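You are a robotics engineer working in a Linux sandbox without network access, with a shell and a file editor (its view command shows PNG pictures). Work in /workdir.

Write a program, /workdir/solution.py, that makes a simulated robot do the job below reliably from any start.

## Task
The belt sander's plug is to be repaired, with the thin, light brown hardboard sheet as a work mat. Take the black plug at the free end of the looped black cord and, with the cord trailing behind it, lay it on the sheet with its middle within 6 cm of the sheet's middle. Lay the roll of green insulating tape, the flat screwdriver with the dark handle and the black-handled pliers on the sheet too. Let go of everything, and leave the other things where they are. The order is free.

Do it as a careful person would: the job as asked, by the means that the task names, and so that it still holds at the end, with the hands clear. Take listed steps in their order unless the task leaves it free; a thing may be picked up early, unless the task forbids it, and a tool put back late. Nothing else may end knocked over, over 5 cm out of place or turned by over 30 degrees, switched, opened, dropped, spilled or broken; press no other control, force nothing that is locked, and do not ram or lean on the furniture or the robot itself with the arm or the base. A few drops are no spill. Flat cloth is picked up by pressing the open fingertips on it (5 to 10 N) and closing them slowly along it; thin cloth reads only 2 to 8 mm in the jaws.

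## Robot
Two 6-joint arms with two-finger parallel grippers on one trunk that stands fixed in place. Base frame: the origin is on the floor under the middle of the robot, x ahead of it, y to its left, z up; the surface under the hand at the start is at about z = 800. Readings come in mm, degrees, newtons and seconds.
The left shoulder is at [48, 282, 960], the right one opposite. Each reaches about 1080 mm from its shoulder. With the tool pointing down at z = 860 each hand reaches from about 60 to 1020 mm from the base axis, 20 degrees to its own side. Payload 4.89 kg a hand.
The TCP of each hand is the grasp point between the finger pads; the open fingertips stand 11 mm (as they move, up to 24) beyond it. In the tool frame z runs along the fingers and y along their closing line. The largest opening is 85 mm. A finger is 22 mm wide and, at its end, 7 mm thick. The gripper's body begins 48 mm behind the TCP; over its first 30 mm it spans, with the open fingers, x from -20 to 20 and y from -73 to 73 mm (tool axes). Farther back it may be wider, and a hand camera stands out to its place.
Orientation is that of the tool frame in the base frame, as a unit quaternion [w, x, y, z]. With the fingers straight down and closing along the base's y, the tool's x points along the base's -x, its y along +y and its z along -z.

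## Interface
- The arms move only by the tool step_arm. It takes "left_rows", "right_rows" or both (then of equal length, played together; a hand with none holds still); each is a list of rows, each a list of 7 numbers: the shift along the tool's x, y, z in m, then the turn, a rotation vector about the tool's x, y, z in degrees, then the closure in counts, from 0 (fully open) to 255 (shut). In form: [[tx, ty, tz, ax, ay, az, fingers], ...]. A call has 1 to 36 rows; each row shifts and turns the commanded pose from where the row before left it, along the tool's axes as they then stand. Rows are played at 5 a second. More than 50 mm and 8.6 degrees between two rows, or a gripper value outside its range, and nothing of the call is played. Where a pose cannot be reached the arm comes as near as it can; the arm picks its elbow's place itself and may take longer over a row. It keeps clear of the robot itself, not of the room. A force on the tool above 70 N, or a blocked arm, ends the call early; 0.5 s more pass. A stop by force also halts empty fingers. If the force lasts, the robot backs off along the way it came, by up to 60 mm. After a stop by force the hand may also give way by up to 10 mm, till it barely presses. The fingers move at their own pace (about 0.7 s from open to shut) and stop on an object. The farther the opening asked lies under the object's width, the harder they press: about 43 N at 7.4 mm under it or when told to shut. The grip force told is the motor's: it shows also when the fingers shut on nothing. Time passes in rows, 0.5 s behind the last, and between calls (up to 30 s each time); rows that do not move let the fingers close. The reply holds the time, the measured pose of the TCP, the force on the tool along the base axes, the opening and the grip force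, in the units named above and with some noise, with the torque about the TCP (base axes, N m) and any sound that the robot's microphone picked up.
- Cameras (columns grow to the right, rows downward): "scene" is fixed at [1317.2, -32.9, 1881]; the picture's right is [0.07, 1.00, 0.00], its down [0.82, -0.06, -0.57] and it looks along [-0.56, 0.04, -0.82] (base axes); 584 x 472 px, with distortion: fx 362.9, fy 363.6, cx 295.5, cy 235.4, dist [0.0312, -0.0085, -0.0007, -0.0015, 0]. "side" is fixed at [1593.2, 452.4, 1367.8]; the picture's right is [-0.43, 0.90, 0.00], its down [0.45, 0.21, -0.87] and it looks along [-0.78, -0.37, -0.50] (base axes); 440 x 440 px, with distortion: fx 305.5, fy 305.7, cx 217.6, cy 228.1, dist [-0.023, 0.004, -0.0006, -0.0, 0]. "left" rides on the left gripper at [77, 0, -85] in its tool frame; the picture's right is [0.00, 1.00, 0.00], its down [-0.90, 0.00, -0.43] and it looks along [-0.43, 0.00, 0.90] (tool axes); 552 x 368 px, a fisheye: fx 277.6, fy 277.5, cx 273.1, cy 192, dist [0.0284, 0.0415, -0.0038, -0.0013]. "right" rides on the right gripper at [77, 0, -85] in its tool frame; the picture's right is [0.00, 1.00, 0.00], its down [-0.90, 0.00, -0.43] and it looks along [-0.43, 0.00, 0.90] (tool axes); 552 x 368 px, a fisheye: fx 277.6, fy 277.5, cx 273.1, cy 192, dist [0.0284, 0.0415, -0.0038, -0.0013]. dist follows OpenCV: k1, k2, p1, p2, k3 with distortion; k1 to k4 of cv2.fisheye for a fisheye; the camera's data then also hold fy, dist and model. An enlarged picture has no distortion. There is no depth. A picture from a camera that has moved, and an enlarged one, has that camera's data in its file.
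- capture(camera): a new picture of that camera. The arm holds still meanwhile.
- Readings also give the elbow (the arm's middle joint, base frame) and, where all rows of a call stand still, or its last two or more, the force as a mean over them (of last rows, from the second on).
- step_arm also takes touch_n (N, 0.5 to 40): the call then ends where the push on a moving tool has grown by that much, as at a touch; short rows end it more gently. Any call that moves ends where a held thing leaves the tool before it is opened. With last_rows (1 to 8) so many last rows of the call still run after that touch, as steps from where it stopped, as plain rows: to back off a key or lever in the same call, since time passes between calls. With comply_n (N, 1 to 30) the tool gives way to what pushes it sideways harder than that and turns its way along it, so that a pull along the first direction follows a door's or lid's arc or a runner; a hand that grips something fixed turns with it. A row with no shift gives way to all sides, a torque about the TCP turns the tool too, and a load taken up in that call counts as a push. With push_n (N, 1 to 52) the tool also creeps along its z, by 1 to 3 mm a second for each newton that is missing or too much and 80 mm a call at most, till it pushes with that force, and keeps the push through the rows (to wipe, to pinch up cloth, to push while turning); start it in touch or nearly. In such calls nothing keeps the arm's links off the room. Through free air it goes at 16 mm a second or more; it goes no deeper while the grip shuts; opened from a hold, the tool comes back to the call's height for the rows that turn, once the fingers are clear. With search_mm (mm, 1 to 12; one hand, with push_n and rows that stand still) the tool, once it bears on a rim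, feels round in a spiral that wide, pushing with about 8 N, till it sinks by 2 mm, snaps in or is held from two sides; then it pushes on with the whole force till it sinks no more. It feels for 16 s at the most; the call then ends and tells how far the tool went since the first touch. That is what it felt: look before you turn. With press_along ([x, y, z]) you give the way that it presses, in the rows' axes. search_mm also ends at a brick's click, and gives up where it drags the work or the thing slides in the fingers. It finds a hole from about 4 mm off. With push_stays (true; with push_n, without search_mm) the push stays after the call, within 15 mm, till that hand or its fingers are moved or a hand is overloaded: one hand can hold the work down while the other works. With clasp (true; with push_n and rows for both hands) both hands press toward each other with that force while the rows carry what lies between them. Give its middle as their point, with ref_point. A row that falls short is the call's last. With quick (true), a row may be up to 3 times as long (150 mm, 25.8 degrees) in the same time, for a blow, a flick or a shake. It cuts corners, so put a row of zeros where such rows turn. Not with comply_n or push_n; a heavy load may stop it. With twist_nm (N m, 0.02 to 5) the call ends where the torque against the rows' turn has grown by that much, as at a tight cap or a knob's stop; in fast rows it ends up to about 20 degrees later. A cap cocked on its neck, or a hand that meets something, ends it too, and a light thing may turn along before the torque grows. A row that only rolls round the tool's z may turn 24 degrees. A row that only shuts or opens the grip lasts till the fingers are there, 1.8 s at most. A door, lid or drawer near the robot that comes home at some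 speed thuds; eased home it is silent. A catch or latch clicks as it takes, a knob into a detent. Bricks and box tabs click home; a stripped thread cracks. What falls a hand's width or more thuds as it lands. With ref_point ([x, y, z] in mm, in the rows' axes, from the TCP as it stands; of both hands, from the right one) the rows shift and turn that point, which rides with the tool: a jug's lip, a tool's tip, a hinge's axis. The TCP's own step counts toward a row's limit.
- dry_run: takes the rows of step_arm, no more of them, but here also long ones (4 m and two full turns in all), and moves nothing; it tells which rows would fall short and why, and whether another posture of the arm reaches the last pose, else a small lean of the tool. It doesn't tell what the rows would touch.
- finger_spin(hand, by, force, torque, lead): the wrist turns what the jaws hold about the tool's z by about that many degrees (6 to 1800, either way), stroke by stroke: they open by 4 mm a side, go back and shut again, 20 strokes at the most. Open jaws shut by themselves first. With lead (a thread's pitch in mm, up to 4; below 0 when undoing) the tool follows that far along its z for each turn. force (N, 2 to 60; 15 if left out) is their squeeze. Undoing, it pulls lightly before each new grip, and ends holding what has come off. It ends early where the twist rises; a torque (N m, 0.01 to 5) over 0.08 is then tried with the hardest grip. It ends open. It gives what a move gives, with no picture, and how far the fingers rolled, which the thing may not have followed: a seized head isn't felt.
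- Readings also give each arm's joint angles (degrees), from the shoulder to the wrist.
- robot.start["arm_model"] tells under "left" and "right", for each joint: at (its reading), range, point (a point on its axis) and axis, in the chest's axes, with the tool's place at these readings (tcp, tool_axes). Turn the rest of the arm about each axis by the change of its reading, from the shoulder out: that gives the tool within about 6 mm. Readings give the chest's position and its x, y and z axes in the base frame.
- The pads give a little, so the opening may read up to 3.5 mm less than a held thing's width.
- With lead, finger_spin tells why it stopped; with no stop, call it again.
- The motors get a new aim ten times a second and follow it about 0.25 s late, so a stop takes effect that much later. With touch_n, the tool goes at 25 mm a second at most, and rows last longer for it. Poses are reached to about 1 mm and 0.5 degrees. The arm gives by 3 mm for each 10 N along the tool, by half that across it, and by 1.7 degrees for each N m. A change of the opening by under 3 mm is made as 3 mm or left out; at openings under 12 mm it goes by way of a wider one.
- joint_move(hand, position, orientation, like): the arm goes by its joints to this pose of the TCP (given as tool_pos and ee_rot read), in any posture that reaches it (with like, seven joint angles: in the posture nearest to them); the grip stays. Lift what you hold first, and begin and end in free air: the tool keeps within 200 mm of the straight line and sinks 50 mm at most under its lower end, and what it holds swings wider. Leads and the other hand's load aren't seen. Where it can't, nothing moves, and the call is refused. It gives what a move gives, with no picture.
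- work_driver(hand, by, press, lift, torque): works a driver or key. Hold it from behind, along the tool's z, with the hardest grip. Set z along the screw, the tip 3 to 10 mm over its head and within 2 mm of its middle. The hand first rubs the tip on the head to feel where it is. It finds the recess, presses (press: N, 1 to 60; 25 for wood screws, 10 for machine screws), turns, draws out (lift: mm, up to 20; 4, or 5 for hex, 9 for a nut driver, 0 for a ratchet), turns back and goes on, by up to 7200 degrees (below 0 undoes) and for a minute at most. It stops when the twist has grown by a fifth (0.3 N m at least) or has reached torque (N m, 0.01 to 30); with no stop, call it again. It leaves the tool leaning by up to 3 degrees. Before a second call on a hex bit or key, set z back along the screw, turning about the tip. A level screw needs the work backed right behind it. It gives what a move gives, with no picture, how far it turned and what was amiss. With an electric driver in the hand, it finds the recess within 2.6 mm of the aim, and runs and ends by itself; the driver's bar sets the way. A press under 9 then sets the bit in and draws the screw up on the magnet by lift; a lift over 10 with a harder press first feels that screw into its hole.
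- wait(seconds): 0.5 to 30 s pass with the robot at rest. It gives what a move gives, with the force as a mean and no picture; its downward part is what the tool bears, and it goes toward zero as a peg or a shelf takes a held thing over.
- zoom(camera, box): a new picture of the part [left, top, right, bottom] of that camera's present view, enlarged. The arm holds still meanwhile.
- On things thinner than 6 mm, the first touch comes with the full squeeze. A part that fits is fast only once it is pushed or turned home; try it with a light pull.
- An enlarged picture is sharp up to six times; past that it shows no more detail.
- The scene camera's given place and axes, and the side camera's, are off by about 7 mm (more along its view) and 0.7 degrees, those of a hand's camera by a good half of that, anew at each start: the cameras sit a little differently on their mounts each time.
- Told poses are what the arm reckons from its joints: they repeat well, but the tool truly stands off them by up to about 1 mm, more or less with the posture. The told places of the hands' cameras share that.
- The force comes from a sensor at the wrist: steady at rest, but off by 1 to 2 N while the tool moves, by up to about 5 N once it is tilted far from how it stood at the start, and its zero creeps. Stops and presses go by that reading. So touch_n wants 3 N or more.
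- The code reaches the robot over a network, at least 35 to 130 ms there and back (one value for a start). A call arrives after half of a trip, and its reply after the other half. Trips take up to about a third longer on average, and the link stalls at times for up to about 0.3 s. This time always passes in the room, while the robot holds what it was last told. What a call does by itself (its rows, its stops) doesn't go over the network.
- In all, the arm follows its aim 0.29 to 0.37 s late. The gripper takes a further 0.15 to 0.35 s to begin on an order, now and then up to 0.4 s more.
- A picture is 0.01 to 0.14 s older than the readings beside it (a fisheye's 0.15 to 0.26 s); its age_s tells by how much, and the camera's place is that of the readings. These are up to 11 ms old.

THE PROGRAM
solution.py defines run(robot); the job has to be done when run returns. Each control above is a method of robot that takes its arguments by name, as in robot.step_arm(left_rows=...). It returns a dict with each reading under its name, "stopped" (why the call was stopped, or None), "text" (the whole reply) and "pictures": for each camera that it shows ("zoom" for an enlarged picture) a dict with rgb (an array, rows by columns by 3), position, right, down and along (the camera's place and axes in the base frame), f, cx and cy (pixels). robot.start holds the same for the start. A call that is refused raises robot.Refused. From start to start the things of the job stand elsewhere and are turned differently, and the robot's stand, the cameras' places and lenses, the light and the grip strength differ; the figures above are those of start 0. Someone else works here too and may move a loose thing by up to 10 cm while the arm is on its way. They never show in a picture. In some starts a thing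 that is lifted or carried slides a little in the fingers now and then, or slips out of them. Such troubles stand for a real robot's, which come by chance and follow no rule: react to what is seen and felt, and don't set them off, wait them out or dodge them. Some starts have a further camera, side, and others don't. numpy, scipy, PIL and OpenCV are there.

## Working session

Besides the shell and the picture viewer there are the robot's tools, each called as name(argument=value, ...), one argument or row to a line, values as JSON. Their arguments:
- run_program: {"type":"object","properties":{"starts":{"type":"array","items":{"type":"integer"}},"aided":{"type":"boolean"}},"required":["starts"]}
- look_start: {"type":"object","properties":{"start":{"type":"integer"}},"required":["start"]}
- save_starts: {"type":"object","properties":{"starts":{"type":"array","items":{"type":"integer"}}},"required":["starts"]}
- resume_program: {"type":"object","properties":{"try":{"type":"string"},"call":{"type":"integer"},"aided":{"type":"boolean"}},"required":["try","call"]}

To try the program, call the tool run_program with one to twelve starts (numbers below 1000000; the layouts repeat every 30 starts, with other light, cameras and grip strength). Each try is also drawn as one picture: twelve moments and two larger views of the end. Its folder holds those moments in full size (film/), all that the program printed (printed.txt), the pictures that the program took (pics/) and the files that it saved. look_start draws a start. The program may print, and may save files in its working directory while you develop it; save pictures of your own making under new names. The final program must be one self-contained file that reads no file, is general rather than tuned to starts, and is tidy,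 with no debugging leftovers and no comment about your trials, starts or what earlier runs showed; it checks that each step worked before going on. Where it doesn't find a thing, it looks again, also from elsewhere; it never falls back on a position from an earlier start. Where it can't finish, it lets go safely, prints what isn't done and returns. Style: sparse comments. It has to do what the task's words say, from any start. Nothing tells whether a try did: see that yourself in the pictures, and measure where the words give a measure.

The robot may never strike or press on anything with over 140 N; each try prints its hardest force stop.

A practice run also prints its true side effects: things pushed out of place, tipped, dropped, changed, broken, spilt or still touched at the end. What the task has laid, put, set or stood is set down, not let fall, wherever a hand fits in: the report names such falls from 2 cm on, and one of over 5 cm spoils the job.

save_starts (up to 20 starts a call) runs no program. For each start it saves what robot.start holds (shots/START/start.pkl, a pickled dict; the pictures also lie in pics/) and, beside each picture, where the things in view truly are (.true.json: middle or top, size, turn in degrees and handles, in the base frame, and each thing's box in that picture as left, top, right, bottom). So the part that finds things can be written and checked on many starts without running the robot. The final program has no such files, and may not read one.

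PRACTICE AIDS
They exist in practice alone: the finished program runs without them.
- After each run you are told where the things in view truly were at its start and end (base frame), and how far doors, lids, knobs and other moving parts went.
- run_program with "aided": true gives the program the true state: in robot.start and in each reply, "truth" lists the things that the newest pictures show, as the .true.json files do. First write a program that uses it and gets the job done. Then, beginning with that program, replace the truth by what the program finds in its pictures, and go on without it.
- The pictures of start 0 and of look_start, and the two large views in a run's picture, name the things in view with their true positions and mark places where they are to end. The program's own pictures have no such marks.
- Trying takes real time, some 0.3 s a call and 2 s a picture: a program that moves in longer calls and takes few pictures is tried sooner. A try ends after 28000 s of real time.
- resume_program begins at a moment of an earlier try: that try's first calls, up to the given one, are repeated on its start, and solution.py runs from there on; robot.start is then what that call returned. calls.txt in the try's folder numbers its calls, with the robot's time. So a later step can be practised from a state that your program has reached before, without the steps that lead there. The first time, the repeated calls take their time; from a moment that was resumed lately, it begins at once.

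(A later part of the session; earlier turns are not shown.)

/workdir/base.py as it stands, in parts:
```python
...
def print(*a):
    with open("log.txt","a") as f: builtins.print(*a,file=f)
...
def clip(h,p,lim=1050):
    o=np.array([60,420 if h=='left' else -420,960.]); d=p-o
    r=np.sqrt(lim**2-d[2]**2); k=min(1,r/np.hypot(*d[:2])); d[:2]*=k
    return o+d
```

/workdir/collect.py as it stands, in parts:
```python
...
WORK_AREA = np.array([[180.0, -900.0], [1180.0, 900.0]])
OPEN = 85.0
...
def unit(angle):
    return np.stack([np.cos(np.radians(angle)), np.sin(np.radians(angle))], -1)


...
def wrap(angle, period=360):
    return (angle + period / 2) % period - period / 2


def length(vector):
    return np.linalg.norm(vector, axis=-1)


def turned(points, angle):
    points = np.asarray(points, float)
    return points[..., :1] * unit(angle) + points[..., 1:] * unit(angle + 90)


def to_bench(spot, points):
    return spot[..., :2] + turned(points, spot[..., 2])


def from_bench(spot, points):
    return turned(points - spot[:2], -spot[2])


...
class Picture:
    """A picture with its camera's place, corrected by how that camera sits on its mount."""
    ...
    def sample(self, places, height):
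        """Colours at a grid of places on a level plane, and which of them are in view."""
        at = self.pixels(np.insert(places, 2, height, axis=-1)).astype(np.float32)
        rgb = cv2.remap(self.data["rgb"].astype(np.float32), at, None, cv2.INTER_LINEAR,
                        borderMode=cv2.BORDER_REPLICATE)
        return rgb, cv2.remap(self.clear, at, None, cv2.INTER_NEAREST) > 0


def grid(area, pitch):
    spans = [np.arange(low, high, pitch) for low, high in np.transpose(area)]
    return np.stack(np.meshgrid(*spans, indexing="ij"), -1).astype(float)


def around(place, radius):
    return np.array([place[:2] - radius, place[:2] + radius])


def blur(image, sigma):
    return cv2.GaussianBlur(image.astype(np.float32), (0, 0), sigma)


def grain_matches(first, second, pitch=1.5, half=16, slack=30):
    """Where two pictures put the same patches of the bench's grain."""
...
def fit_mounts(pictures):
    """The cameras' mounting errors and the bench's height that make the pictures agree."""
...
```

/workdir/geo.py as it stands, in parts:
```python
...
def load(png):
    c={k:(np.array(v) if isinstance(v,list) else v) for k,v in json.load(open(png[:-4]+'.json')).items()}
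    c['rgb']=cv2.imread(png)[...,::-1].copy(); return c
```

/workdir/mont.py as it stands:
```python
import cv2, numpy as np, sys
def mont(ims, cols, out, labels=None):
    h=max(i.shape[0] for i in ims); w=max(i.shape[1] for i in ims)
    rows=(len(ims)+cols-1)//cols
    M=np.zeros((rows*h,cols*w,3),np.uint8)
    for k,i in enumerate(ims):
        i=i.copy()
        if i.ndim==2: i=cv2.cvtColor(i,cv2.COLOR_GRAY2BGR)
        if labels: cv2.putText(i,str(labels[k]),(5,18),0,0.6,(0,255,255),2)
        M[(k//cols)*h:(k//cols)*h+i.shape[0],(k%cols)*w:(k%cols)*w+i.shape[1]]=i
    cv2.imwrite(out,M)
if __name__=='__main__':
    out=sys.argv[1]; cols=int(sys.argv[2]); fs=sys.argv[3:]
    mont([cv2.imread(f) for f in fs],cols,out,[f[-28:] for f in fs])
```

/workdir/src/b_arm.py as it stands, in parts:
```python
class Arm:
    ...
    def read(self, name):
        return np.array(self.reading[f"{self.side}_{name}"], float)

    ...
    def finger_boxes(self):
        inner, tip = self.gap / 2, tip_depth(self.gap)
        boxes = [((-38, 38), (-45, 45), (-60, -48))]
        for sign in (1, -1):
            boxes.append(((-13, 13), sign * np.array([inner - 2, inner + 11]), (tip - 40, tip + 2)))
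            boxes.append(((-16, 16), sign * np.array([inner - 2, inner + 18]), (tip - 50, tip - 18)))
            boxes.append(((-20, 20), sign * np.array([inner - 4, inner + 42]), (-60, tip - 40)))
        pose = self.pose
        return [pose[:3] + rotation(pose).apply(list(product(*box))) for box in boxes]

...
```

run_program(
  starts=[1,11,35,44,39,47,30,45],
  aided=true,
)

```text
start 1: the program ran to its end; ended at 67 s after 43 calls; force stops 0; side effects: none; picture: runs/010_start1/film.png
truly, at the start (base frame, mm): belt sander plug middle [957.0, -457.0, 812.0], turned -18.0 degrees; hardboard panel middle [943.0, 25.0, 802.0], turned 99.0 degrees; insulating tape middle [688.0, 198.0, 809.0], turned -82.0 degrees; flat screwdriver middle [453.0, -31.0, 813.0], turned 50.0 degrees; pliers middle [994.0, 459.0, 808.0], turned 7.0 degrees; knotty offcut middle [360.0, -500.0, 806.0], turned 90.0 degrees; short mitred rail middle [634.0, 519.0, 819.0], turned -172.0 degrees; short mitred rail middle [630.0, 523.0, 806.0], turned -172.0 degrees; plain offcut middle [360.0, -850.0, 807.0], turned 90.0 degrees; brad nailer middle [636.0, -821.0, 826.0], turned 0.0 degrees; pencil middle [811.0, 491.0, 804.0], turned 103.0 degrees
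truly, at the end (base frame, mm): belt sander plug middle [957.0, -457.0, 812.0], turned -18.0 degrees; hardboard panel middle [943.0, 25.0, 802.0], turned 99.0 degrees; insulating tape middle [688.0, 198.0, 809.0], turned -82.0 degrees; flat screwdriver middle [453.0, -31.0, 813.0], turned 50.0 degrees; pliers middle [994.0, 459.0, 808.0], turned 7.0 degrees; knotty offcut middle [360.0, -500.0, 806.0], turned 90.0 degrees; pencil middle [811.0, 491.0, 804.0], turned 103.0 degrees; short mitred rail middle [634.0, 519.0, 819.0], turned -172.0 degrees; short mitred rail middle [630.0, 523.0, 806.0], turned -172.0 degrees; plain offcut middle [360.0, -850.0, 807.0], turned 90.0 degrees; brad nailer middle [636.0, -821.0, 826.0], turned 0.0 degrees; nailer trigger middle [623.0, -787.0, 829.0], slid to -0.0 (shut 0.0, open 7.0)
truly, parts that move: front paper clamp turns from 0 (shut) to 70 (open) degrees: -0 at the start, -0 to -0 on the way, -0 at the end; safety tip slides from 0 (shut) to 5 (open) mm: -0 at the start, -0 to -0 on the way, -0 at the end; sheet sander switch slides from 0 (shut) to 10 (open) mm: 0 at the start, 0 to 0 on the way, 0 at the end; rear paper clamp turns from 0 (shut) to 70 (open) degrees: -0 at the start, -0 to -0 on the way, -0 at the end; nailer trigger slides from 0 (shut) to 7 (open) mm: -0 at the start, -0 to -0 on the way, -0 at the end

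start 11: the program ran to its end; ended at 70 s after 43 calls; force stops 0; side effects: none; picture: runs/010_start11/film.png
truly, at the start (base frame, mm): belt sander plug middle [957.0, -407.0, 812.0], turned -18.0 degrees; hardboard panel middle [762.0, 97.0, 802.0], turned -82.0 degrees; insulating tape middle [723.0, 450.0, 809.0], turned 79.0 degrees; flat screwdriver middle [468.0, -134.0, 813.0], turned -103.0 degrees; pliers middle [1025.0, 618.0, 808.0], turned 179.0 degrees; short mitred rail middle [634.0, 569.0, 819.0], turned -172.0 degrees; short mitred rail middle [630.0, 573.0, 806.0], turned -172.0 degrees; pencil middle [811.0, 541.0, 804.0], turned 103.0 degrees; front paper clamp middle [719.0, 710.0, 819.0], turned to -0.0 degrees (shut 0.0, open 70.0)
truly, at the end (base frame, mm): belt sander plug middle [957.0, -407.0, 812.0], turned -18.0 degrees; hardboard panel middle [762.0, 97.0, 802.0], turned -82.0 degrees; insulating tape middle [633.0, 493.0, 809.0], turned 79.0 degrees; flat screwdriver middle [468.0, -134.0, 813.0], turned -103.0 degrees; pliers middle [1025.0, 618.0, 808.0], turned 179.0 degrees; pencil middle [811.0, 541.0, 804.0], turned 103.0 degrees; short mitred rail middle [634.0, 569.0, 819.0], turned -172.0 degrees; short mitred rail middle [630.0, 573.0, 806.0], turned -172.0 degrees; front paper clamp middle [719.0, 710.0, 819.0], turned to -0.0 degrees (shut 0.0, open 70.0); knotty offcut middle [360.0, -450.0, 806.0], turned 90.0 degrees; sheet sander middle [775.0, 820.0, 883.0], turned -128.0 degrees; sheet sander switch middle [769.0, 813.0, 969.0], slid to 0.0 (shut 0.0, open 10.0); plain offcut middle [360.0, -800.0, 807.0], turned 90.0 degrees; brad nailer middle [636.0, -771.0, 826.0], turned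 0.0 degrees; rear paper clamp middle [830.0, 853.0, 819.0], turned to -0.0 degrees (shut 0.0, open 70.0); marker cap middle [741.0, -558.0, 809.0], turned -103.0 degrees
truly, parts that move: front paper clamp turns from 0 (shut) to 70 (open) degrees: -0 at the start, -0 to -0 on the way, -0 at the end; safety tip slides from 0 (shut) to 5 (open) mm: -0 at the start, -0 to -0 on the way, -0 at the end; nailer trigger slides from 0 (shut) to 7 (open) mm: -0 at the start, -0 to -0 on the way, -0 at the end; sheet sander switch slides from 0 (shut) to 10 (open) mm: 0 at the start, 0 to 0 on the way, 0 at the end; rear paper clamp turns from 0 (shut) to 70 (open) degrees: -0 at the start, -0 to -0 on the way, -0 at the end

start 35: the program ran to its end; ended at 64 s after 41 calls; force stops 0; side effects: none; picture: runs/010_start35/film.png
truly, at the start (base frame, mm): belt sander plug middle [957.0, -407.0, 812.0], turned -18.0 degrees; hardboard panel middle [861.0, 48.0, 802.0], turned 96.0 degrees; insulating tape middle [618.0, 323.0, 809.0], turned 114.0 degrees; flat screwdriver middle [317.0, 110.0, 813.0], turned -114.0 degrees; pliers middle [822.0, 404.0, 808.0], turned 167.0 degrees; short mitred rail middle [634.0, 569.0, 819.0], turned -172.0 degrees; short mitred rail middle [630.0, 573.0, 806.0], turned -172.0 degrees; belt sander cord middle [840.0, -481.0, 808.0]
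truly, at the end (base frame, mm): belt sander plug middle [957.0, -407.0, 812.0], turned -18.0 degrees; hardboard panel middle [861.0, 48.0, 802.0], turned 96.0 degrees; insulating tape middle [618.0, 323.0, 809.0], turned 114.0 degrees; flat screwdriver middle [317.0, 110.0, 813.0], turned -114.0 degrees; pliers middle [822.0, 404.0, 808.0], turned 167.0 degrees; short mitred rail middle [634.0, 569.0, 819.0], turned -172.0 degrees; short mitred rail middle [630.0, 573.0, 806.0], turned -172.0 degrees; pencil middle [811.0, 541.0, 804.0], turned 103.0 degrees; knotty offcut middle [360.0, -450.0, 806.0], turned 90.0 degrees; plain offcut middle [360.0, -800.0, 807.0], turned 90.0 degrees; front paper clamp middle [719.0, 710.0, 819.0], turned to -0.0 degrees (shut 0.0, open 70.0); brad nailer middle [636.0, -771.0, 826.0], turned 0.0 degrees; nailer trigger middle [623.0, -737.0, 829.0], slid to -0.0 (shut 0.0, open 7.0)
truly, parts that move: nailer trigger slides from 0 (shut) to 7 (open) mm: -0 at the start, -0 to -0 on the way, -0 at the end; safety tip slides from 0 (shut) to 5 (open) mm: -0 at the start, -0 to -0 on the way, -0 at the end; front paper clamp turns from 0 (shut) to 70 (open) degrees: -0 at the start, -0 to -0 on the way, -0 at the end; rear paper clamp turns from 0 (shut) to 70 (open) degrees: -0 at the start, -0 to -0 on the way, -0 at the end

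start 44: the program ran to its end; ended at 64 s after 41 calls; force stops 0; side effects: none; picture: runs/010_start44/film.png
truly, at the start (base frame, mm): belt sander plug middle [907.0, -507.0, 812.0], turned -18.0 degrees; hardboard panel middle [783.0, -1.0, 802.0], turned 20.0 degrees; insulating tape middle [601.0, 303.0, 809.0], turned -19.0 degrees; flat screwdriver middle [379.0, 214.0, 813.0], turned 82.0 degrees; pliers middle [936.0, 469.0, 808.0], turned 165.0 degrees; short mitred rail middle [584.0, 469.0, 819.0], turned -172.0 degrees; short mitred rail middle [580.0, 473.0, 806.0], turned -172.0 degrees; pencil middle [761.0, 441.0, 804.0], turned 103.0 degrees; front paper clamp middle [669.0, 610.0, 819.0], turned to -0.0 degrees (shut 0.0, open 70.0); sheet sander switch middle [719.0, 713.0, 969.0], slid to 0.0 (shut 0.0, open 10.0)
truly, at the end (base frame, mm): belt sander plug middle [907.0, -507.0, 812.0], turned -18.0 degrees; hardboard panel middle [783.0, -1.0, 802.0], turned 20.0 degrees; insulating tape middle [601.0, 303.0, 809.0], turned -19.0 degrees; flat screwdriver middle [379.0, 214.0, 813.0], turned 82.0 degrees; pliers middle [936.0, 469.0, 808.0], turned 165.0 degrees; short mitred rail middle [584.0, 469.0, 819.0], turned -172.0 degrees; short mitred rail middle [580.0, 473.0, 806.0], turned -172.0 degrees; pencil middle [761.0, 441.0, 804.0], turned 103.0 degrees; knotty offcut middle [310.0, -550.0, 806.0], turned 90.0 degrees; front paper clamp middle [669.0, 610.0, 819.0], turned to -0.0 degrees (shut 0.0, open 70.0); sheet sander middle [725.0, 720.0, 883.0], turned -128.0 degrees; marker cap middle [691.0, -658.0, 809.0], turned -103.0 degrees; sheet sander switch middle [719.0, 713.0, 969.0], slid to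 0.0 (shut 0.0, open 10.0); brad nailer middle [586.0, -871.0, 826.0], turned 0.0 degrees
truly, parts that move: front paper clamp turns from 0 (shut) to 70 (open) degrees: -0 at the start, -0 to -0 on the way, -0 at the end; sheet sander switch slides from 0 (shut) to 10 (open) mm: 0 at the start, 0 to 0 on the way, 0 at the end; safety tip slides from 0 (shut) to 5 (open) mm: -0 at the start, -0 to -0 on the way, -0 at the end; rear paper clamp turns from 0 (shut) to 70 (open) degrees: -0 at the start, -0 to -0 on the way, -0 at the end

start 39: the program ran to its end; ended at 70 s after 43 calls; force stops 0; side effects: none; picture: runs/010_start39/film.png
truly, at the start (base frame, mm): belt sander plug middle [957.0, -407.0, 812.0], turned -18.0 degrees; hardboard panel middle [832.0, 42.0, 802.0], turned -152.0 degrees; insulating tape middle [785.0, 346.0, 809.0], turned -161.0 degrees; flat screwdriver middle [341.0, -203.0, 813.0], turned -99.0 degrees; pliers middle [1031.0, 411.0, 808.0], turned -136.0 degrees
truly, at the end (base frame, mm): belt sander plug middle [957.0, -407.0, 812.0], turned -18.0 degrees; hardboard panel middle [832.0, 42.0, 802.0], turned -152.0 degrees; insulating tape middle [785.0, 346.0, 809.0], turned -161.0 degrees; flat screwdriver middle [341.0, -203.0, 813.0], turned -99.0 degrees; pliers middle [1031.0, 411.0, 808.0], turned -136.0 degrees; pencil middle [811.0, 541.0, 804.0], turned 103.0 degrees; short mitred rail middle [634.0, 569.0, 819.0], turned -172.0 degrees; short mitred rail middle [630.0, 573.0, 806.0], turned -172.0 degrees; knotty offcut middle [360.0, -450.0, 806.0], turned 90.0 degrees; front paper clamp middle [719.0, 710.0, 819.0], turned to -0.0 degrees (shut 0.0, open 70.0); plain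 offcut middle [360.0, -800.0, 807.0], turned 90.0 degrees; brad nailer middle [636.0, -771.0, 826.0], turned 0.0 degrees; nailer trigger middle [623.0, -737.0, 829.0], slid to -0.0 (shut 0.0, open 7.0); marker cap middle [741.0, -558.0, 809.0], turned -103.0 degrees
truly, parts that move: nailer trigger slides from 0 (shut) to 7 (open) mm: -0 at the start, -0 to -0 on the way, -0 at the end; safety tip slides from 0 (shut) to 5 (open) mm: -0 at the start, -0 to -0 on the way, -0 at the end; front paper clamp turns from 0 (shut) to 70 (open) degrees: -0 at the start, -0 to -0 on the way, -0 at the end

start 47: the program ran to its end; ended at 63 s after 41 calls; force stops 0; side effects: none; picture: runs/010_start47/film.png
truly, at the start (base frame, mm): belt sander plug middle [957.0, -457.0, 812.0], turned -18.0 degrees; hardboard panel middle [876.0, 44.0, 802.0], turned -153.0 degrees; insulating tape middle [650.0, 390.0, 809.0], turned 86.0 degrees; flat screwdriver middle [492.0, 104.0, 813.0], turned 26.0 degrees; pliers middle [1041.0, 533.0, 808.0], turned 108.0 degrees; short mitred rail middle [634.0, 519.0, 819.0], turned -172.0 degrees; short mitred rail middle [630.0, 523.0, 806.0], turned -172.0 degrees; pencil middle [811.0, 491.0, 804.0], turned 103.0 degrees; front paper clamp middle [719.0, 660.0, 819.0], turned to -0.0 degrees (shut 0.0, open 70.0)
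truly, at the end (base frame, mm): belt sander plug middle [957.0, -457.0, 812.0], turned -18.0 degrees; hardboard panel middle [876.0, 44.0, 802.0], turned -153.0 degrees; insulating tape middle [650.0, 390.0, 809.0], turned 86.0 degrees; flat screwdriver middle [492.0, 104.0, 813.0], turned 26.0 degrees; pliers middle [1041.0, 533.0, 808.0], turned 108.0 degrees; short mitred rail middle [634.0, 519.0, 819.0], turned -172.0 degrees; short mitred rail middle [630.0, 523.0, 806.0], turned -172.0 degrees; pencil middle [811.0, 491.0, 804.0], turned 103.0 degrees; front paper clamp middle [719.0, 660.0, 819.0], turned to -0.0 degrees (shut 0.0, open 70.0); knotty offcut middle [360.0, -500.0, 806.0], turned 90.0 degrees; sheet sander middle [775.0, 770.0, 883.0], turned -128.0 degrees; sheet sander switch middle [769.0, 763.0, 969.0], slid to 0.0 (shut 0.0, open 10.0); plain offcut middle [360.0, -850.0, 807.0], turned 90.0 degrees; brad nailer middle [636.0, -821.0, 826.0], turned 0.0 degrees; nailer trigger middle [623.0, -787.0, 829.0], slid to -0.0 (shut 0.0, open 7.0); claw hammer middle [326.0, 613.0, 813.0], turned 90.0 degrees
truly, parts that move: front paper clamp turns from 0 (shut) to 70 (open) degrees: -0 at the start, -0 to -0 on the way, -0 at the end; safety tip slides from 0 (shut) to 5 (open) mm: -0 at the start, -0 to -0 on the way, -0 at the end; sheet sander switch slides from 0 (shut) to 10 (open) mm: 0 at the start, 0 to 0 on the way, 0 at the end; rear paper clamp turns from 0 (shut) to 70 (open) degrees: -0 at the start, -0 to -0 on the way, -0 at the end; nailer trigger slides from 0 (shut) to 7 (open) mm: -0 at the start, -0 to -0 on the way, -0 at the end

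start 30: the program ran to its end; ended at 65 s after 41 calls; force stops 0; side effects: none; picture: runs/010_start30/film.png
truly, at the start (base frame, mm): belt sander plug middle [907.0, -507.0, 812.0], turned -18.0 degrees; hardboard panel middle [803.0, -34.0, 802.0], turned 57.0 degrees; insulating tape middle [562.0, 301.0, 809.0], turned -2.0 degrees; flat screwdriver middle [310.0, 16.0, 813.0], turned 167.0 degrees; pliers middle [1011.0, 509.0, 808.0], turned 92.0 degrees; short mitred rail middle [584.0, 469.0, 819.0], turned -172.0 degrees; short mitred rail middle [580.0, 473.0, 806.0], turned -172.0 degrees
truly, at the end (base frame, mm): belt sander plug middle [907.0, -507.0, 812.0], turned -18.0 degrees; hardboard panel middle [803.0, -34.0, 802.0], turned 57.0 degrees; insulating tape middle [562.0, 301.0, 809.0], turned -2.0 degrees; flat screwdriver middle [310.0, 16.0, 813.0], turned 167.0 degrees; pliers middle [1011.0, 509.0, 808.0], turned 92.0 degrees; short mitred rail middle [584.0, 469.0, 819.0], turned -172.0 degrees; short mitred rail middle [580.0, 473.0, 806.0], turned -172.0 degrees; pencil middle [761.0, 441.0, 804.0], turned 103.0 degrees; knotty offcut middle [310.0, -550.0, 806.0], turned 90.0 degrees; front paper clamp middle [669.0, 610.0, 819.0], turned to -0.0 degrees (shut 0.0, open 70.0); sheet sander middle [725.0, 720.0, 883.0], turned -128.0 degrees; marker cap middle [691.0, -658.0, 809.0], turned -103.0 degrees; brad nailer middle [586.0, -871.0, 826.0], turned 0.0 degrees; nailer trigger middle [573.0, -837.0, 829.0], slid to -0.0 (shut 0.0, open 7.0)
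truly, parts that move: front paper clamp turns from 0 (shut) to 70 (open) degrees: -0 at the start, -0 to -0 on the way, -0 at the end; sheet sander switch slides from 0 (shut) to 10 (open) mm: 0 at the start, 0 to 0 on the way, 0 at the end; safety tip slides from 0 (shut) to 5 (open) mm: -0 at the start, -0 to -0 on the way, -0 at the end; nailer trigger slides from 0 (shut) to 7 (open) mm: -0 at the start, -0 to -0 on the way, -0 at the end; rear paper clamp turns from 0 (shut) to 70 (open) degrees: -0 at the start, -0 to -0 on the way, -0 at the end

start 45: the program ran to its end; ended at 66 s after 43 calls; force stops 0; side effects: none; picture: runs/010_start45/film.png
truly, at the start (base frame, mm): belt sander plug middle [957.0, -407.0, 812.0], turned -18.0 degrees; hardboard panel middle [800.0, 8.0, 802.0], turned -6.0 degrees; insulating tape middle [704.0, 384.0, 809.0], turned 30.0 degrees; flat screwdriver middle [360.0, -206.0, 813.0], turned -153.0 degrees; pliers middle [997.0, 385.0, 808.0], turned 98.0 degrees
truly, at the end (base frame, mm): belt sander plug middle [957.0, -407.0, 812.0], turned -18.0 degrees; hardboard panel middle [800.0, 8.0, 802.0], turned -6.0 degrees; insulating tape middle [704.0, 384.0, 809.0], turned 30.0 degrees; flat screwdriver middle [360.0, -206.0, 813.0], turned -153.0 degrees; pliers middle [997.0, 385.0, 808.0], turned 98.0 degrees; pencil middle [811.0, 541.0, 804.0], turned 103.0 degrees; short mitred rail middle [634.0, 569.0, 819.0], turned -172.0 degrees; short mitred rail middle [630.0, 573.0, 806.0], turned -172.0 degrees; knotty offcut middle [360.0, -450.0, 806.0], turned 90.0 degrees; front paper clamp middle [719.0, 710.0, 819.0], turned to -0.0 degrees (shut 0.0, open 70.0); plain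 offcut middle [360.0, -800.0, 807.0], turned 90.0 degrees; brad nailer middle [636.0, -771.0, 826.0], turned 0.0 degrees; nailer trigger middle [623.0, -737.0, 829.0], slid to -0.0 (shut 0.0, open 7.0); sheet sander middle [775.0, 820.0, 883.0], turned -128.0 degrees
truly, parts that move: nailer trigger slides from 0 (shut) to 7 (open) mm: -0 at the start, -0 to -0 on the way, -0 at the end; safety tip slides from 0 (shut) to 5 (open) mm: -0 at the start, -0 to -0 on the way, -0 at the end; front paper clamp turns from 0 (shut) to 70 (open) degrees: -0 at the start, -0 to -0 on the way, -0 at the end
```

```bash
cd /workdir; cat > off.py <<'E'
import pickle,types,glob,time,os,sys
from mont import mont
for f in sorted(glob.glob('src/[a-z]_*.py')): exec(compile(open(f).read(),f,'exec'))
np.set_printoptions(precision=1,suppress=True,linewidth=200)
START=pickle.load(open('shots/1/start.pkl','rb'))
def loadrun(d): return pickle.load(open(glob.glob(f'{d}/**/data.pkl',recursive=True)[0],'rb'))
def pic(e,mounts={}):
    arms=[]
    for s in ('left','right'):
        a=Arm(types.SimpleNamespace(start=START),s); a.reading=e['read'][s]; arms.append(a)
    return Picture(e['cam'],e['data'],mounts.get(e['cam'],np.zeros(6)),arms)
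def u8(rgb,seen=None):
    o=np.clip(rgb[...,::-1],0,255).astype(np.uint8).copy()
    if seen is not None: o[~seen]=o[~seen]*0.6+[70,0,0]
    return o
E
cat > t.py <<'E'
exec(open('off.py').read())
for d in sorted(glob.glob('runs/010*')):
    D=loadrun(d); t=time.time()
    ps=[pic(e) for e in D if e['tag']=='cal' or e['tag'] in (('tile',180,-300),('tile',680,-300))]
    m,z=fit_mounts(ps); print(d,'%.1f'%z,m,'%.1fs'%(time.time()-t))
    pickle.dump((m,z),open(d+'/cal.pkl','wb'))
print(D[0]['keys'])
print([len(grain_matches(a,b)) for a,b in combinations(ps,2)])
ims=[]
for e in D:
    if e['tag'][0] in('high','low'):
        p=pic(e,m); c=np.array(e['T'][e['tag'][1]]['centre'])
        o=u8(*p.sample(grid(around(c,180),1),c[2])); cv2.circle(o,(180,180),2,(0,255,255),-1); ims.append(o)
mont(ims,4,'my/a.png')
E
python3 t.py
```

```text
runs/010_start1 801.8 {'left': array([ 1.7,  0.1, -5.9, -0.4,  0.1,  0.1]), 'right': array([-2.8, -0.1, -2.3,  0. ,  0.2, -0.5]), 'scene': array([  0.3,  -2.2, -10.4,  -0.1,   0.1,  -0.2])} 3.7s
runs/010_start11 801.5 {'left': array([ 1.7, -2.3,  0.6, -0.3, -0.1,  0.2]), 'right': array([-5.1,  2.8,  5.9,  0.2, -0.1,  0.2]), 'scene': array([ 0.1,  8.3,  1.3, -0.3, -0.2, -0.2])} 3.7s
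runs/010_start30 802.0 {'left': array([ 1.4,  0. ,  5.9,  0.4, -0.4,  0.1]), 'right': array([ 3.7,  3.6,  9.4, -0.2,  0.1,  0.7]), 'scene': array([-3.8, -2.2,  7. , -0.6, -0.1, -0.2])} 3.5s
runs/010_start35 800.7 {'left': array([ 3.1, -1.3,  2.7,  0. , -0.1, -0. ]), 'right': array([ 0.5,  0.7, -3.8, -0.3, -0.1, -0.2]), 'scene': array([-4.3,  0.7,  2.3,  0.5, -0. ,  0. ])} 3.8s
runs/010_start39 801.1 {'left': array([-1.2,  1.9,  6.6, -0.1,  0.2, -0.3]), 'right': array([-2. , -3.8, -4.1,  0.2,  0.2,  0.1]), 'scene': array([-7.3,  0.4, -8.3,  0.9,  0.2, -0.6])} 3.7s
runs/010_start44 800.9 {'left': array([ 1.9, -0.8,  7.7, -0.2,  0. , -0.2]), 'right': array([-0.2, -1.3, -0.9, -0.3, -0.4,  0.4]), 'scene': array([ 0. ,  0.3, 14. ,  0.2, -0.2,  0.1])} 3.9s
runs/010_start45 800.8 {'left': array([ 3.1, -3.8,  6.6, -0.5,  0.2, -0.1]), 'right': array([-0.4,  2.3,  8.4, -0. ,  0.3,  0.4]), 'scene': array([-6.7,  1.5, -1.2, -0.2,  0.4,  0.8])} 3.7s
runs/010_start47 802.4 {'left': array([ 4.3,  0.8,  1.7, -0.1, -0.1, -0.1]), 'right': array([ 2. ,  2.3, -8.2,  0.3, -0. , -0.2]), 'scene': array([ 3. ,  2.5, -6.4,  0.1, -0. ,  0.1])} 3.7s
['stopped', 'text', 'taken', 'truth', 'pictures']
[71, 65, 100, 29, 22, 166, 124, 95, 26, 0, 0, 75, 85, 16, 0, 0, 74, 69, 47, 56, 134, 118, 57, 85, 108, 66, 69, 178]
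```

View /workdir/my/a.png

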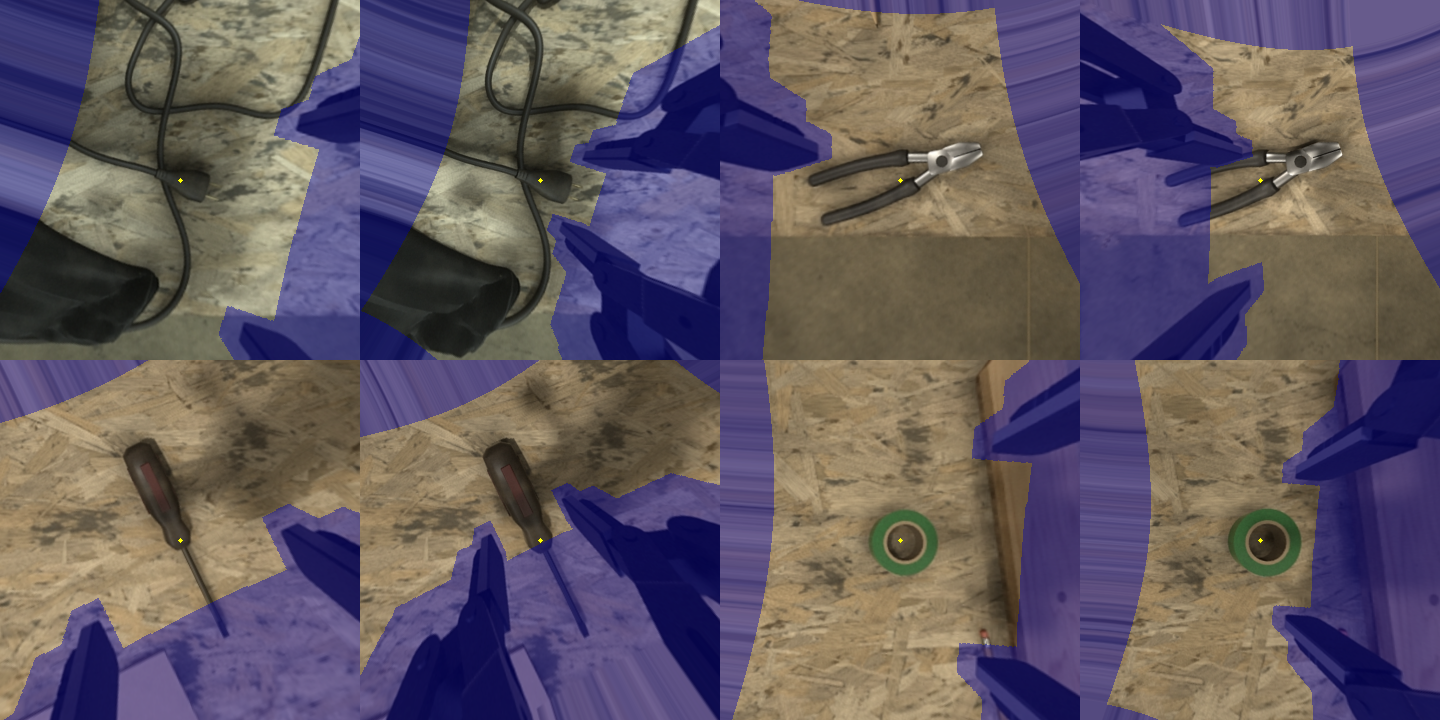

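```bash
cd /workdir; sed -i 's/boxes = \[((-38, 38), (-45, 45), (-60, -48))\]/boxes = [((-21, 21), (-45, 45), (-60, -48))]/' src/b_arm.py
cat > src/d_shapes.py <<'E'
CANVAS = grid([[-250, -190], [251, 191]], 1)


def outline(*profile):
    """The area inside a mirror-symmetric outline, given as (place along the axis, half width)."""
    along, half = np.transpose(profile)
    return abs(CANVAS[..., 1]) <= np.interp(CANVAS[..., 0], along, half, left=-1, right=-1)


def border(area, near=3, far=11):
    distance = ndimage.distance_transform_edt(~area)
    return (distance > near) & (distance <= far)


class Part:
    """An area of a thing's top view that shows a cue, or that must lack it."""

    def __init__(self, area, cue, shown=True, weight=1.0):
        pitch = max(1, round(np.sqrt(area.sum() / 700)))
        self.points = CANVAS[area & (CANVAS % pitch == 0).all(-1)]
        self.cue, self.shown, self.weight = cue, shown, weight


def sheet_parts():
    board = outline((-214, 154), (214, 154))
    return (Part(board, "plain", weight=0.5), Part(border(~board, 0, 24), "plain", weight=0.5),
            Part(border(board, 0, 24), "plain", False))


def plug_parts():
    body = outline((-26, 6), (-15, 7.5), (0, 12.5), (10, 15.5), (22, 15.5), (25, 13))
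    cord = outline((-42, 3), (-27, 3))
    rim = border(body | outline((-80, 5), (-27, 5))) & (CANVAS[..., 0] > -35)
    front = CANVAS[..., 0] > 12
    return (Part(body, "dark", weight=1.5), Part(cord, "dark", weight=0.3),
            Part(rim & front, "dark", False, 0.7), Part(rim & ~front, "dark", False, 0.5))


def tape_parts():
    radius = length(CANVAS)
    return Part((radius > 21) & (radius <= 31), "green"), Part(border(radius <= 31, 1), "green", False)


def screwdriver_parts():
    handle = outline((-108, 8), (-100, 14), (-90, 16), (-42, 16), (-25, 12), (-9, 14.5), (0, 9))
    shaft = outline((1, 2.5), (107, 2.5))
    rim, front = border(handle | shaft), CANVAS[..., 0] > 0
    return (Part(handle, "dark"), Part(shaft, "dark", weight=0.3),
            Part(rim & ~front, "dark", False, 0.6), Part(rim & front, "dark", False, 0.6))


def pliers_parts():
    whole = outline((-88, 26), (-50, 28), (10, 24), (16, 20), (33, 13), (70, 12), (87, 6))
    fork = outline((-88, 14), (-50, 14), (-20, 11), (5, 6), (16, 6), (32, 0))
    head = CANVAS[..., 0] > 15
    return (Part(whole & ~fork & ~head, "dark"), Part(whole & ~fork & head, "grey", weight=0.4),
            Part(border(whole), "dark", False, 0.7), Part(outline((-88, 10), (-25, 7)), "dark", False, 0.4))


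@dataclass(frozen=True, eq=False)
class Thing:
    name: str
    parts: tuple
    thickness: float
    symmetry: float = 360
    grip_at: float = 0
    grip_widths: tuple = (0, 0)
    opening: float = OPEN

    @property
    def footprint(self):
        points = np.concatenate([part.points for part in self.parts if part.shown])
        return np.unique(np.round(points / 6), axis=0) * 6


SHEET = Thing("sheet", sheet_parts(), 4, symmetry=180)
PLUG = Thing("plug", plug_parts(), 23, grip_at=15, grip_widths=(18, 35), opening=46)
PLIERS = Thing("pliers", pliers_parts(), 16, grip_at=3, grip_widths=(40, 58), opening=66)
SCREWDRIVER = Thing("screwdriver", screwdriver_parts(), 30, grip_at=-48, grip_widths=(22, 36), opening=52)
TAPE = Thing("tape", tape_parts(), 19, symmetry=1, grip_widths=(55, 66), opening=80)


def ramp(values, low, high):
    return np.clip((values - low) / (high - low), 0, 1).astype(np.float32)


class TopView:
    """An area of the bench as seen from straight above, pieced together from pictures."""

    def __init__(self, pictures, area, height, pitch):
        self.places, self.pitch = grid(area, pitch), pitch
        self.rgb = np.zeros(self.places.shape[:2] + (3,), np.float32)
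        self.seen = np.zeros(self.places.shape[:2], bool)
        for picture in sorted(pictures, key=lambda picture: picture.data["f"]):
            rgb, seen = picture.sample(self.places, height)
            self.rgb[seen] = rgb[seen]
            self.seen |= seen
        self.cues = self.find_cues() if self.seen.any() else {}

    def find_cues(self):
        light = self.rgb.mean(-1) + 4
        red, green, blue = np.moveaxis(np.log(blur(self.rgb, 1.5 / self.pitch) + 8), -1, 0)
        bright = np.percentile(light[self.seen], 85)
        wood = self.seen & (light > 0.75 * bright)

        kernel = cv2.getStructuringElement(cv2.MORPH_ELLIPSE, (int(56 / self.pitch) | 1,) * 2)
        ground = cv2.dilate(blur(light, 2 / self.pitch) * self.seen, kernel)
        ground = cv2.erode(np.where(self.seen, ground, np.float32(300)), kernel)

        grain = blur(abs(blur(np.log(light), 1.5 / self.pitch) - blur(np.log(light), 4 / self.pitch)), 3 / self.pitch)
        grain /= np.percentile(grain[wood], 80) + 1e-6
        return {"dark": ramp(light / (ground + 1), 0.8, 0.52),
                "grey": ramp(np.median((red - blue)[wood]) - (red - blue), 0.08, 0.24),
                "green": ramp(green - red - np.median((green - red)[wood]), 0.15, 0.35),
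                "plain": ramp(grain, 0.6, 0.35) * ramp(light / bright, 0.45, 0.7)}

    def evidence(self, part):
        return (self.cues[part.cue] if part.shown else 1 - self.cues[part.cue]) * self.seen

    @staticmethod
    def agreement(part, evidence, seen):
        return np.clip(evidence / np.maximum(seen, 0.7), 1e-3, 1) ** part.weight

    def read(self, image, places):
        at = ((places - self.places[0, 0]) / self.pitch).astype(np.float32)
        return cv2.remap(image.astype(np.float32), at[..., 1], at[..., 0], cv2.INTER_LINEAR)

    def fit(self, thing, spots):
        """How well the thing fits at each spot, from 0 to 1."""
        score = 1.0
        for part in thing.parts:
            places = to_bench(spots[:, None], part.points)
            score = score * self.agreement(part, *(self.read(image, places).mean(1)
                                                   for image in (self.evidence(part), self.seen)))
        return score

    def refine(self, thing, spot):
        radius = length(thing.footprint).max()
        moves = np.array(list(product((0, -1, 1), repeat=3))) * [1, 1, np.degrees(1 / radius)]
        for step in (4, 2, 1, 0.5):
            for _ in range(8):
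                scores = self.fit(thing, spot + step * moves)
                spot = spot + step * moves[scores.argmax()]
                if scores.argmax() == 0:
                    break
        return scores.max(), spot

    def find(self, thing, count=5):
        """The best fits of the thing as (score, spot), best first."""
        if not self.cues:
            return []
        radius = length(thing.footprint).max()
        skip = max(1, round(max(3, radius / 35) / self.pitch))
        pitch = skip * self.pitch
        seen, *evidence = (blur(image, skip / 3)[::skip, ::skip].copy()
                           for image in (self.seen, *map(self.evidence, thing.parts)))
        half = int((radius + 40) / pitch)
        best, heading = np.zeros((2, *seen.shape))
        for angle in np.arange(0, thing.symmetry, 7.5):
            score = 1.0
            for part, image in zip(thing.parts, evidence):
                kernel = np.zeros((2 * half + 1,) * 2, np.float32)
                cells = np.round(turned(part.points, angle) / pitch).astype(int) + half
                np.add.at(kernel, tuple(cells.T), 1 / len(cells))
                score = score * self.agreement(part, *(cv2.filter2D(layer, -1, kernel, borderType=cv2.BORDER_CONSTANT)
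                                                       for layer in (image, seen)))
            heading[score > best] = angle
            best = np.maximum(best, score)
        places, fits = self.places[::skip, ::skip], []
        for _ in range(count):
            peak = np.unravel_index(best.argmax(), best.shape)
            fits.append(self.refine(thing, np.r_[places[peak], heading[peak]]))
            best[length(places - places[peak]) < 30] = 0
        return sorted(fits, key=lambda fit: -fit[0])


E
cat >> off.py <<'E'
NAMES={'belt sander plug':PLUG,'pliers':PLIERS,'flat screwdriver':SCREWDRIVER,'insulating tape':TAPE,'hardboard panel':SHEET}
def true(t):
    th=NAMES[t['name']]; s=np.r_[t['centre'][:2],t['yaw']+(90 if th is PLUG else 0)]
    if th is PLIERS: s[:2]+=8*unit(s[2]+90)
    return s
def judge(v,t):
    th=NAMES[t['name']]; s=true(t); f=v.find(th,8)
    ok=lambda p: length(p[:2]-s[:2])<20 and abs(wrap(p[2]-s[2],th.symmetry))<30
    g=[x for x in f if ok(x[1])]; b=[x for x in f if not ok(x[1]) and (length(x[1][:2]-s[:2])>50 or abs(wrap(x[1][2]-s[2],th.symmetry))>30)]
    e='%.2f(%+.0f,%+.0f,%+.0f)'%(g[0][0],*from_bench(s,g[0][1][:2]),wrap(g[0][1][2]-s[2],th.symmetry)) if g else 'MISS'
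    return '%s %s/%.2f%s'%(th.name[:4],e,b[0][0] if b else 0,' !!' if not ok(f[0][1]) else '')
E
cat > t.py <<'E'
exec(open('off.py').read())
for d in sorted(glob.glob('runs/010*')):
    D=loadrun(d); t=time.time(); m,z=pickle.load(open(d+'/cal.pkl','rb'))
    ps=[pic(e,m) for e in D if e['tag'][0]=='tile']; T=D[7]['T']
    print(d[9:],'surv',' | '.join(judge(TopView(ps,WORK_AREA,z+th.thickness/2,1.5),T[n]) for n,th in NAMES.items()),'%.0fs'%(time.time()-t))
    for k in ('high','low'):
        print('      ',k,' | '.join(judge(TopView([pic(e,m)],around(np.array(e['T'][e['tag'][1]]['centre']),240),z+NAMES[e['tag'][1]].thickness/2,1),e['T'][e['tag'][1]]) for e in D if e['tag'][0]==k))
v=TopView(ps,WORK_AREA,z+10,1.5); c=v.cues
mont([u8(v.rgb,v.seen),u8(255*np.dstack([c['dark'],np.maximum(c['green'],c['plain']*.5),c['grey']]))],1,'my/a.png')
E
python3 t.py
```

```text
start1 surv plug MISS/0.72 !! | plie 0.60(+3,-0,+4)/0.30 | scre 0.47(+2,-1,-4)/0.59 !! | tape 0.71(-9,+0,+0)/0.16 | shee 0.86(+4,+3,+0)/0.60 15s
       high plug 0.55(+2,+11,-12)/0.56 !! | plie 0.84(+1,-0,-0)/0.00 | scre 0.72(+0,+1,-1)/0.39 | tape 0.85(+3,-0,+0)/0.14
       low plug 0.56(+4,+8,-13)/0.52 | plie 0.80(+2,-0,-0)/0.24 | scre 0.41(-3,+0,-1)/0.45 !! | tape 0.78(+5,-1,+0)/0.19
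start11 surv plug MISS/0.79 !! | plie 0.70(+3,+0,+2)/0.39 | scre 0.74(+1,+2,+2)/0.53 | tape 0.77(-5,+2,+0)/0.29 | shee 0.86(+6,-4,-0)/0.57 16s
       high plug 0.55(+4,+10,-11)/0.58 !! | plie 0.75(+3,-0,-0)/0.25 | scre 0.52(-4,+0,+0)/0.34 | tape 0.90(+2,-1,+0)/0.15
       low plug 0.55(+5,+7,-13)/0.53 | plie 0.68(+2,-0,-0)/0.25 | scre 0.34(-9,-0,+1)/0.32 | tape 0.55(-6,-10,+0)/0.26
start30 surv plug MISS/0.69 !! | plie 0.72(+2,-3,+0)/0.36 | scre MISS/0.56 !! | tape 0.71(-3,-6,+0)/0.28 | shee 0.87(-2,-6,-0)/0.54 16s
       high plug 0.54(+5,+10,-11)/0.56 !! | plie 0.73(+3,-2,+0)/0.00 | scre 0.66(-6,-2,-1)/0.44 | tape 0.89(+5,+0,+0)/0.15
       low plug 0.55(+6,+8,-13)/0.51 | plie 0.68(+2,-2,+0)/0.23 | scre 0.63(-12,-2,-1)/0.39 | tape 0.79(+7,+0,+0)/0.20
start35 surv plug MISS/0.75 !! | plie 0.79(+1,-1,-0)/0.38 | scre 0.57(-12,+15,+2)/0.50 | tape 0.70(+6,+9,-0)/0.33 | shee 0.79(+1,+7,+0)/0.54 15s
       high plug 0.56(+3,+11,-12)/0.58 !! | plie 0.84(+4,+0,-0)/0.00 | scre 0.78(-2,-4,+0)/0.40 | tape 0.84(-3,+1,+0)/0.14
       low plug 0.55(+4,+9,-13)/0.53 | plie 0.81(+4,+0,-0)/0.21 | scre 0.58(-9,-3,-0)/0.38 | tape 0.76(-4,+1,+0)/0.18
start39 surv plug MISS/0.79 !! | plie 0.69(+1,+3,-2)/0.38 | scre 0.63(-6,+11,-5)/0.50 | tape 0.69(+5,-6,+0)/0.33 | shee 0.86(+3,-4,-0)/0.56 15s
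       high plug 0.55(+3,+9,-13)/0.57 !! | plie 0.78(+1,+0,+0)/0.00 | scre 0.63(-2,-1,-1)/0.29 | tape 0.89(-4,+0,+0)/0.16
       low plug 0.55(+4,+8,-13)/0.52 | plie 0.76(+1,+0,+1)/0.00 | scre 0.47(-10,-2,-1)/0.29 | tape 0.78(-5,+1,+0)/0.20
start44 surv plug MISS/0.71 !! | plie 0.69(+1,+0,+3)/0.46 | scre MISS/0.55 !! | tape 0.70(-3,-8,+0)/0.29 | shee 0.85(-4,-7,-0)/0.56 14s
       high plug 0.53(+4,+10,-11)/0.54 !! | plie 0.82(+2,-1,-0)/0.00 | scre 0.81(+0,+1,-1)/0.42 | tape 0.88(+4,-0,+0)/0.15
       low plug 0.56(+4,+8,-14)/0.51 | plie 0.82(+1,-1,-0)/0.00 | scre 0.68(+0,+0,-0)/0.39 | tape 0.79(+6,+0,+0)/0.20
start45 surv plug 0.60(+11,+0,+0)/0.71 !! | plie 0.66(+2,-2,+0)/0.43 | scre 0.70(-15,-5,+0)/0.49 | tape 0.73(-5,+0,+0)/0.31 | shee 0.85(-3,-5,-1)/0.56 13s
       high plug 0.55(+4,+11,-11)/0.55 !! | plie 0.72(+4,-3,-0)/0.00 | scre 0.66(-3,-1,-1)/0.35 | tape 0.87(+3,-1,+0)/0.16
       low plug 0.56(+5,+8,-13)/0.52 | plie 0.70(+1,-3,-0)/0.24 | scre 0.51(-10,-1,-1)/0.34 | tape 0.76(+6,+0,+0)/0.19
start47 surv plug MISS/0.76 !! | plie 0.74(-1,-4,+0)/0.36 | scre MISS/0.47 !! | tape 0.69(+11,+10,+0)/0.33 | shee 0.86(+2,-4,-1)/0.57 13s
       high plug 0.54(+3,+11,-12)/0.58 !! | plie 0.77(+2,-1,-0)/0.17 | scre 0.82(-0,+2,-1)/0.39 | tape 0.88(+3,-2,+0)/0.15
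       low plug 0.55(+4,+8,-13)/0.52 | plie 0.73(+2,-1,-0)/0.21 | scre 0.58(-3,+2,-1)/0.40 | tape 0.76(+5,-2,+0)/0.21
```

View /workdir/my/a.png

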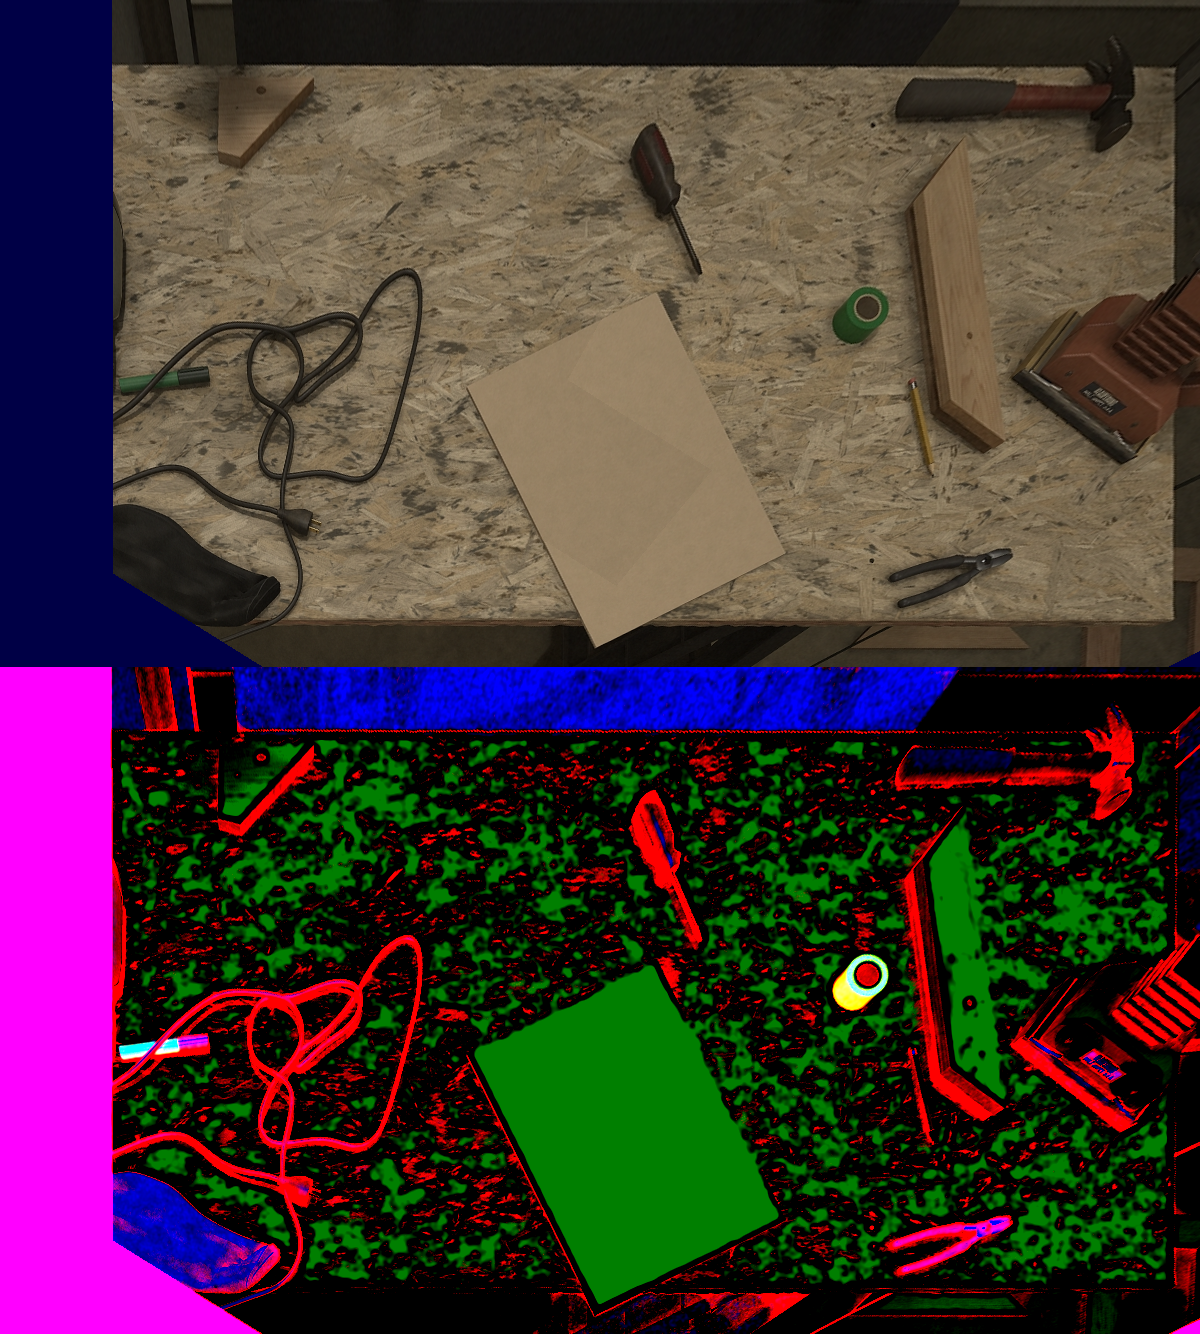

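```bash
cd /workdir; cat > t.py <<'E'
exec(open('off.py').read())
ims=[]
for n,th in (('belt sander plug',PLUG),('flat screwdriver',SCREWDRIVER)):
  for k in ('tile','low'):
    rows=[[],[],[]]
    for d in sorted(glob.glob('runs/010*')):
        D=loadrun(d); m,z=pickle.load(open(d+'/cal.pkl','rb'))
        es=[e for e in D if e['tag'][0]==k and (k=='tile' or e['tag'][1]==n)]
        s=true(es[0]['T'][n]); c=to_bench(s,[th.grip_at,0])
        v=TopView([pic(e,m) for e in es],around(c,200),z+th.thickness/2,0.8)
        light=v.rgb.mean(-1); b=blur(v.rgb,1.5); w=np.log((b[...,0]+1)/(b[...,2]+1))
        bright=np.percentile(light[v.seen],85); w0=np.median(w[v.seen&(light>.75*bright)])
        sl=np.s_[165:335,150:350]
        rows[0].append(u8(v.rgb*200/bright,v.seen)[sl])
        rows[1].append(cv2.applyColorMap(np.clip(light/bright*255,0,255).astype(np.uint8),cv2.COLORMAP_JET)[sl])
        rows[2].append(cv2.applyColorMap(np.clip((w-w0)*300+150,0,255).astype(np.uint8),cv2.COLORMAP_JET)[sl])
    ims+=sum(rows,[])
mont(ims[:48],8,'my/a.png');mont(ims[48:],8,'my/b.png')
E
python3 t.py
```

```text
(no output)
```

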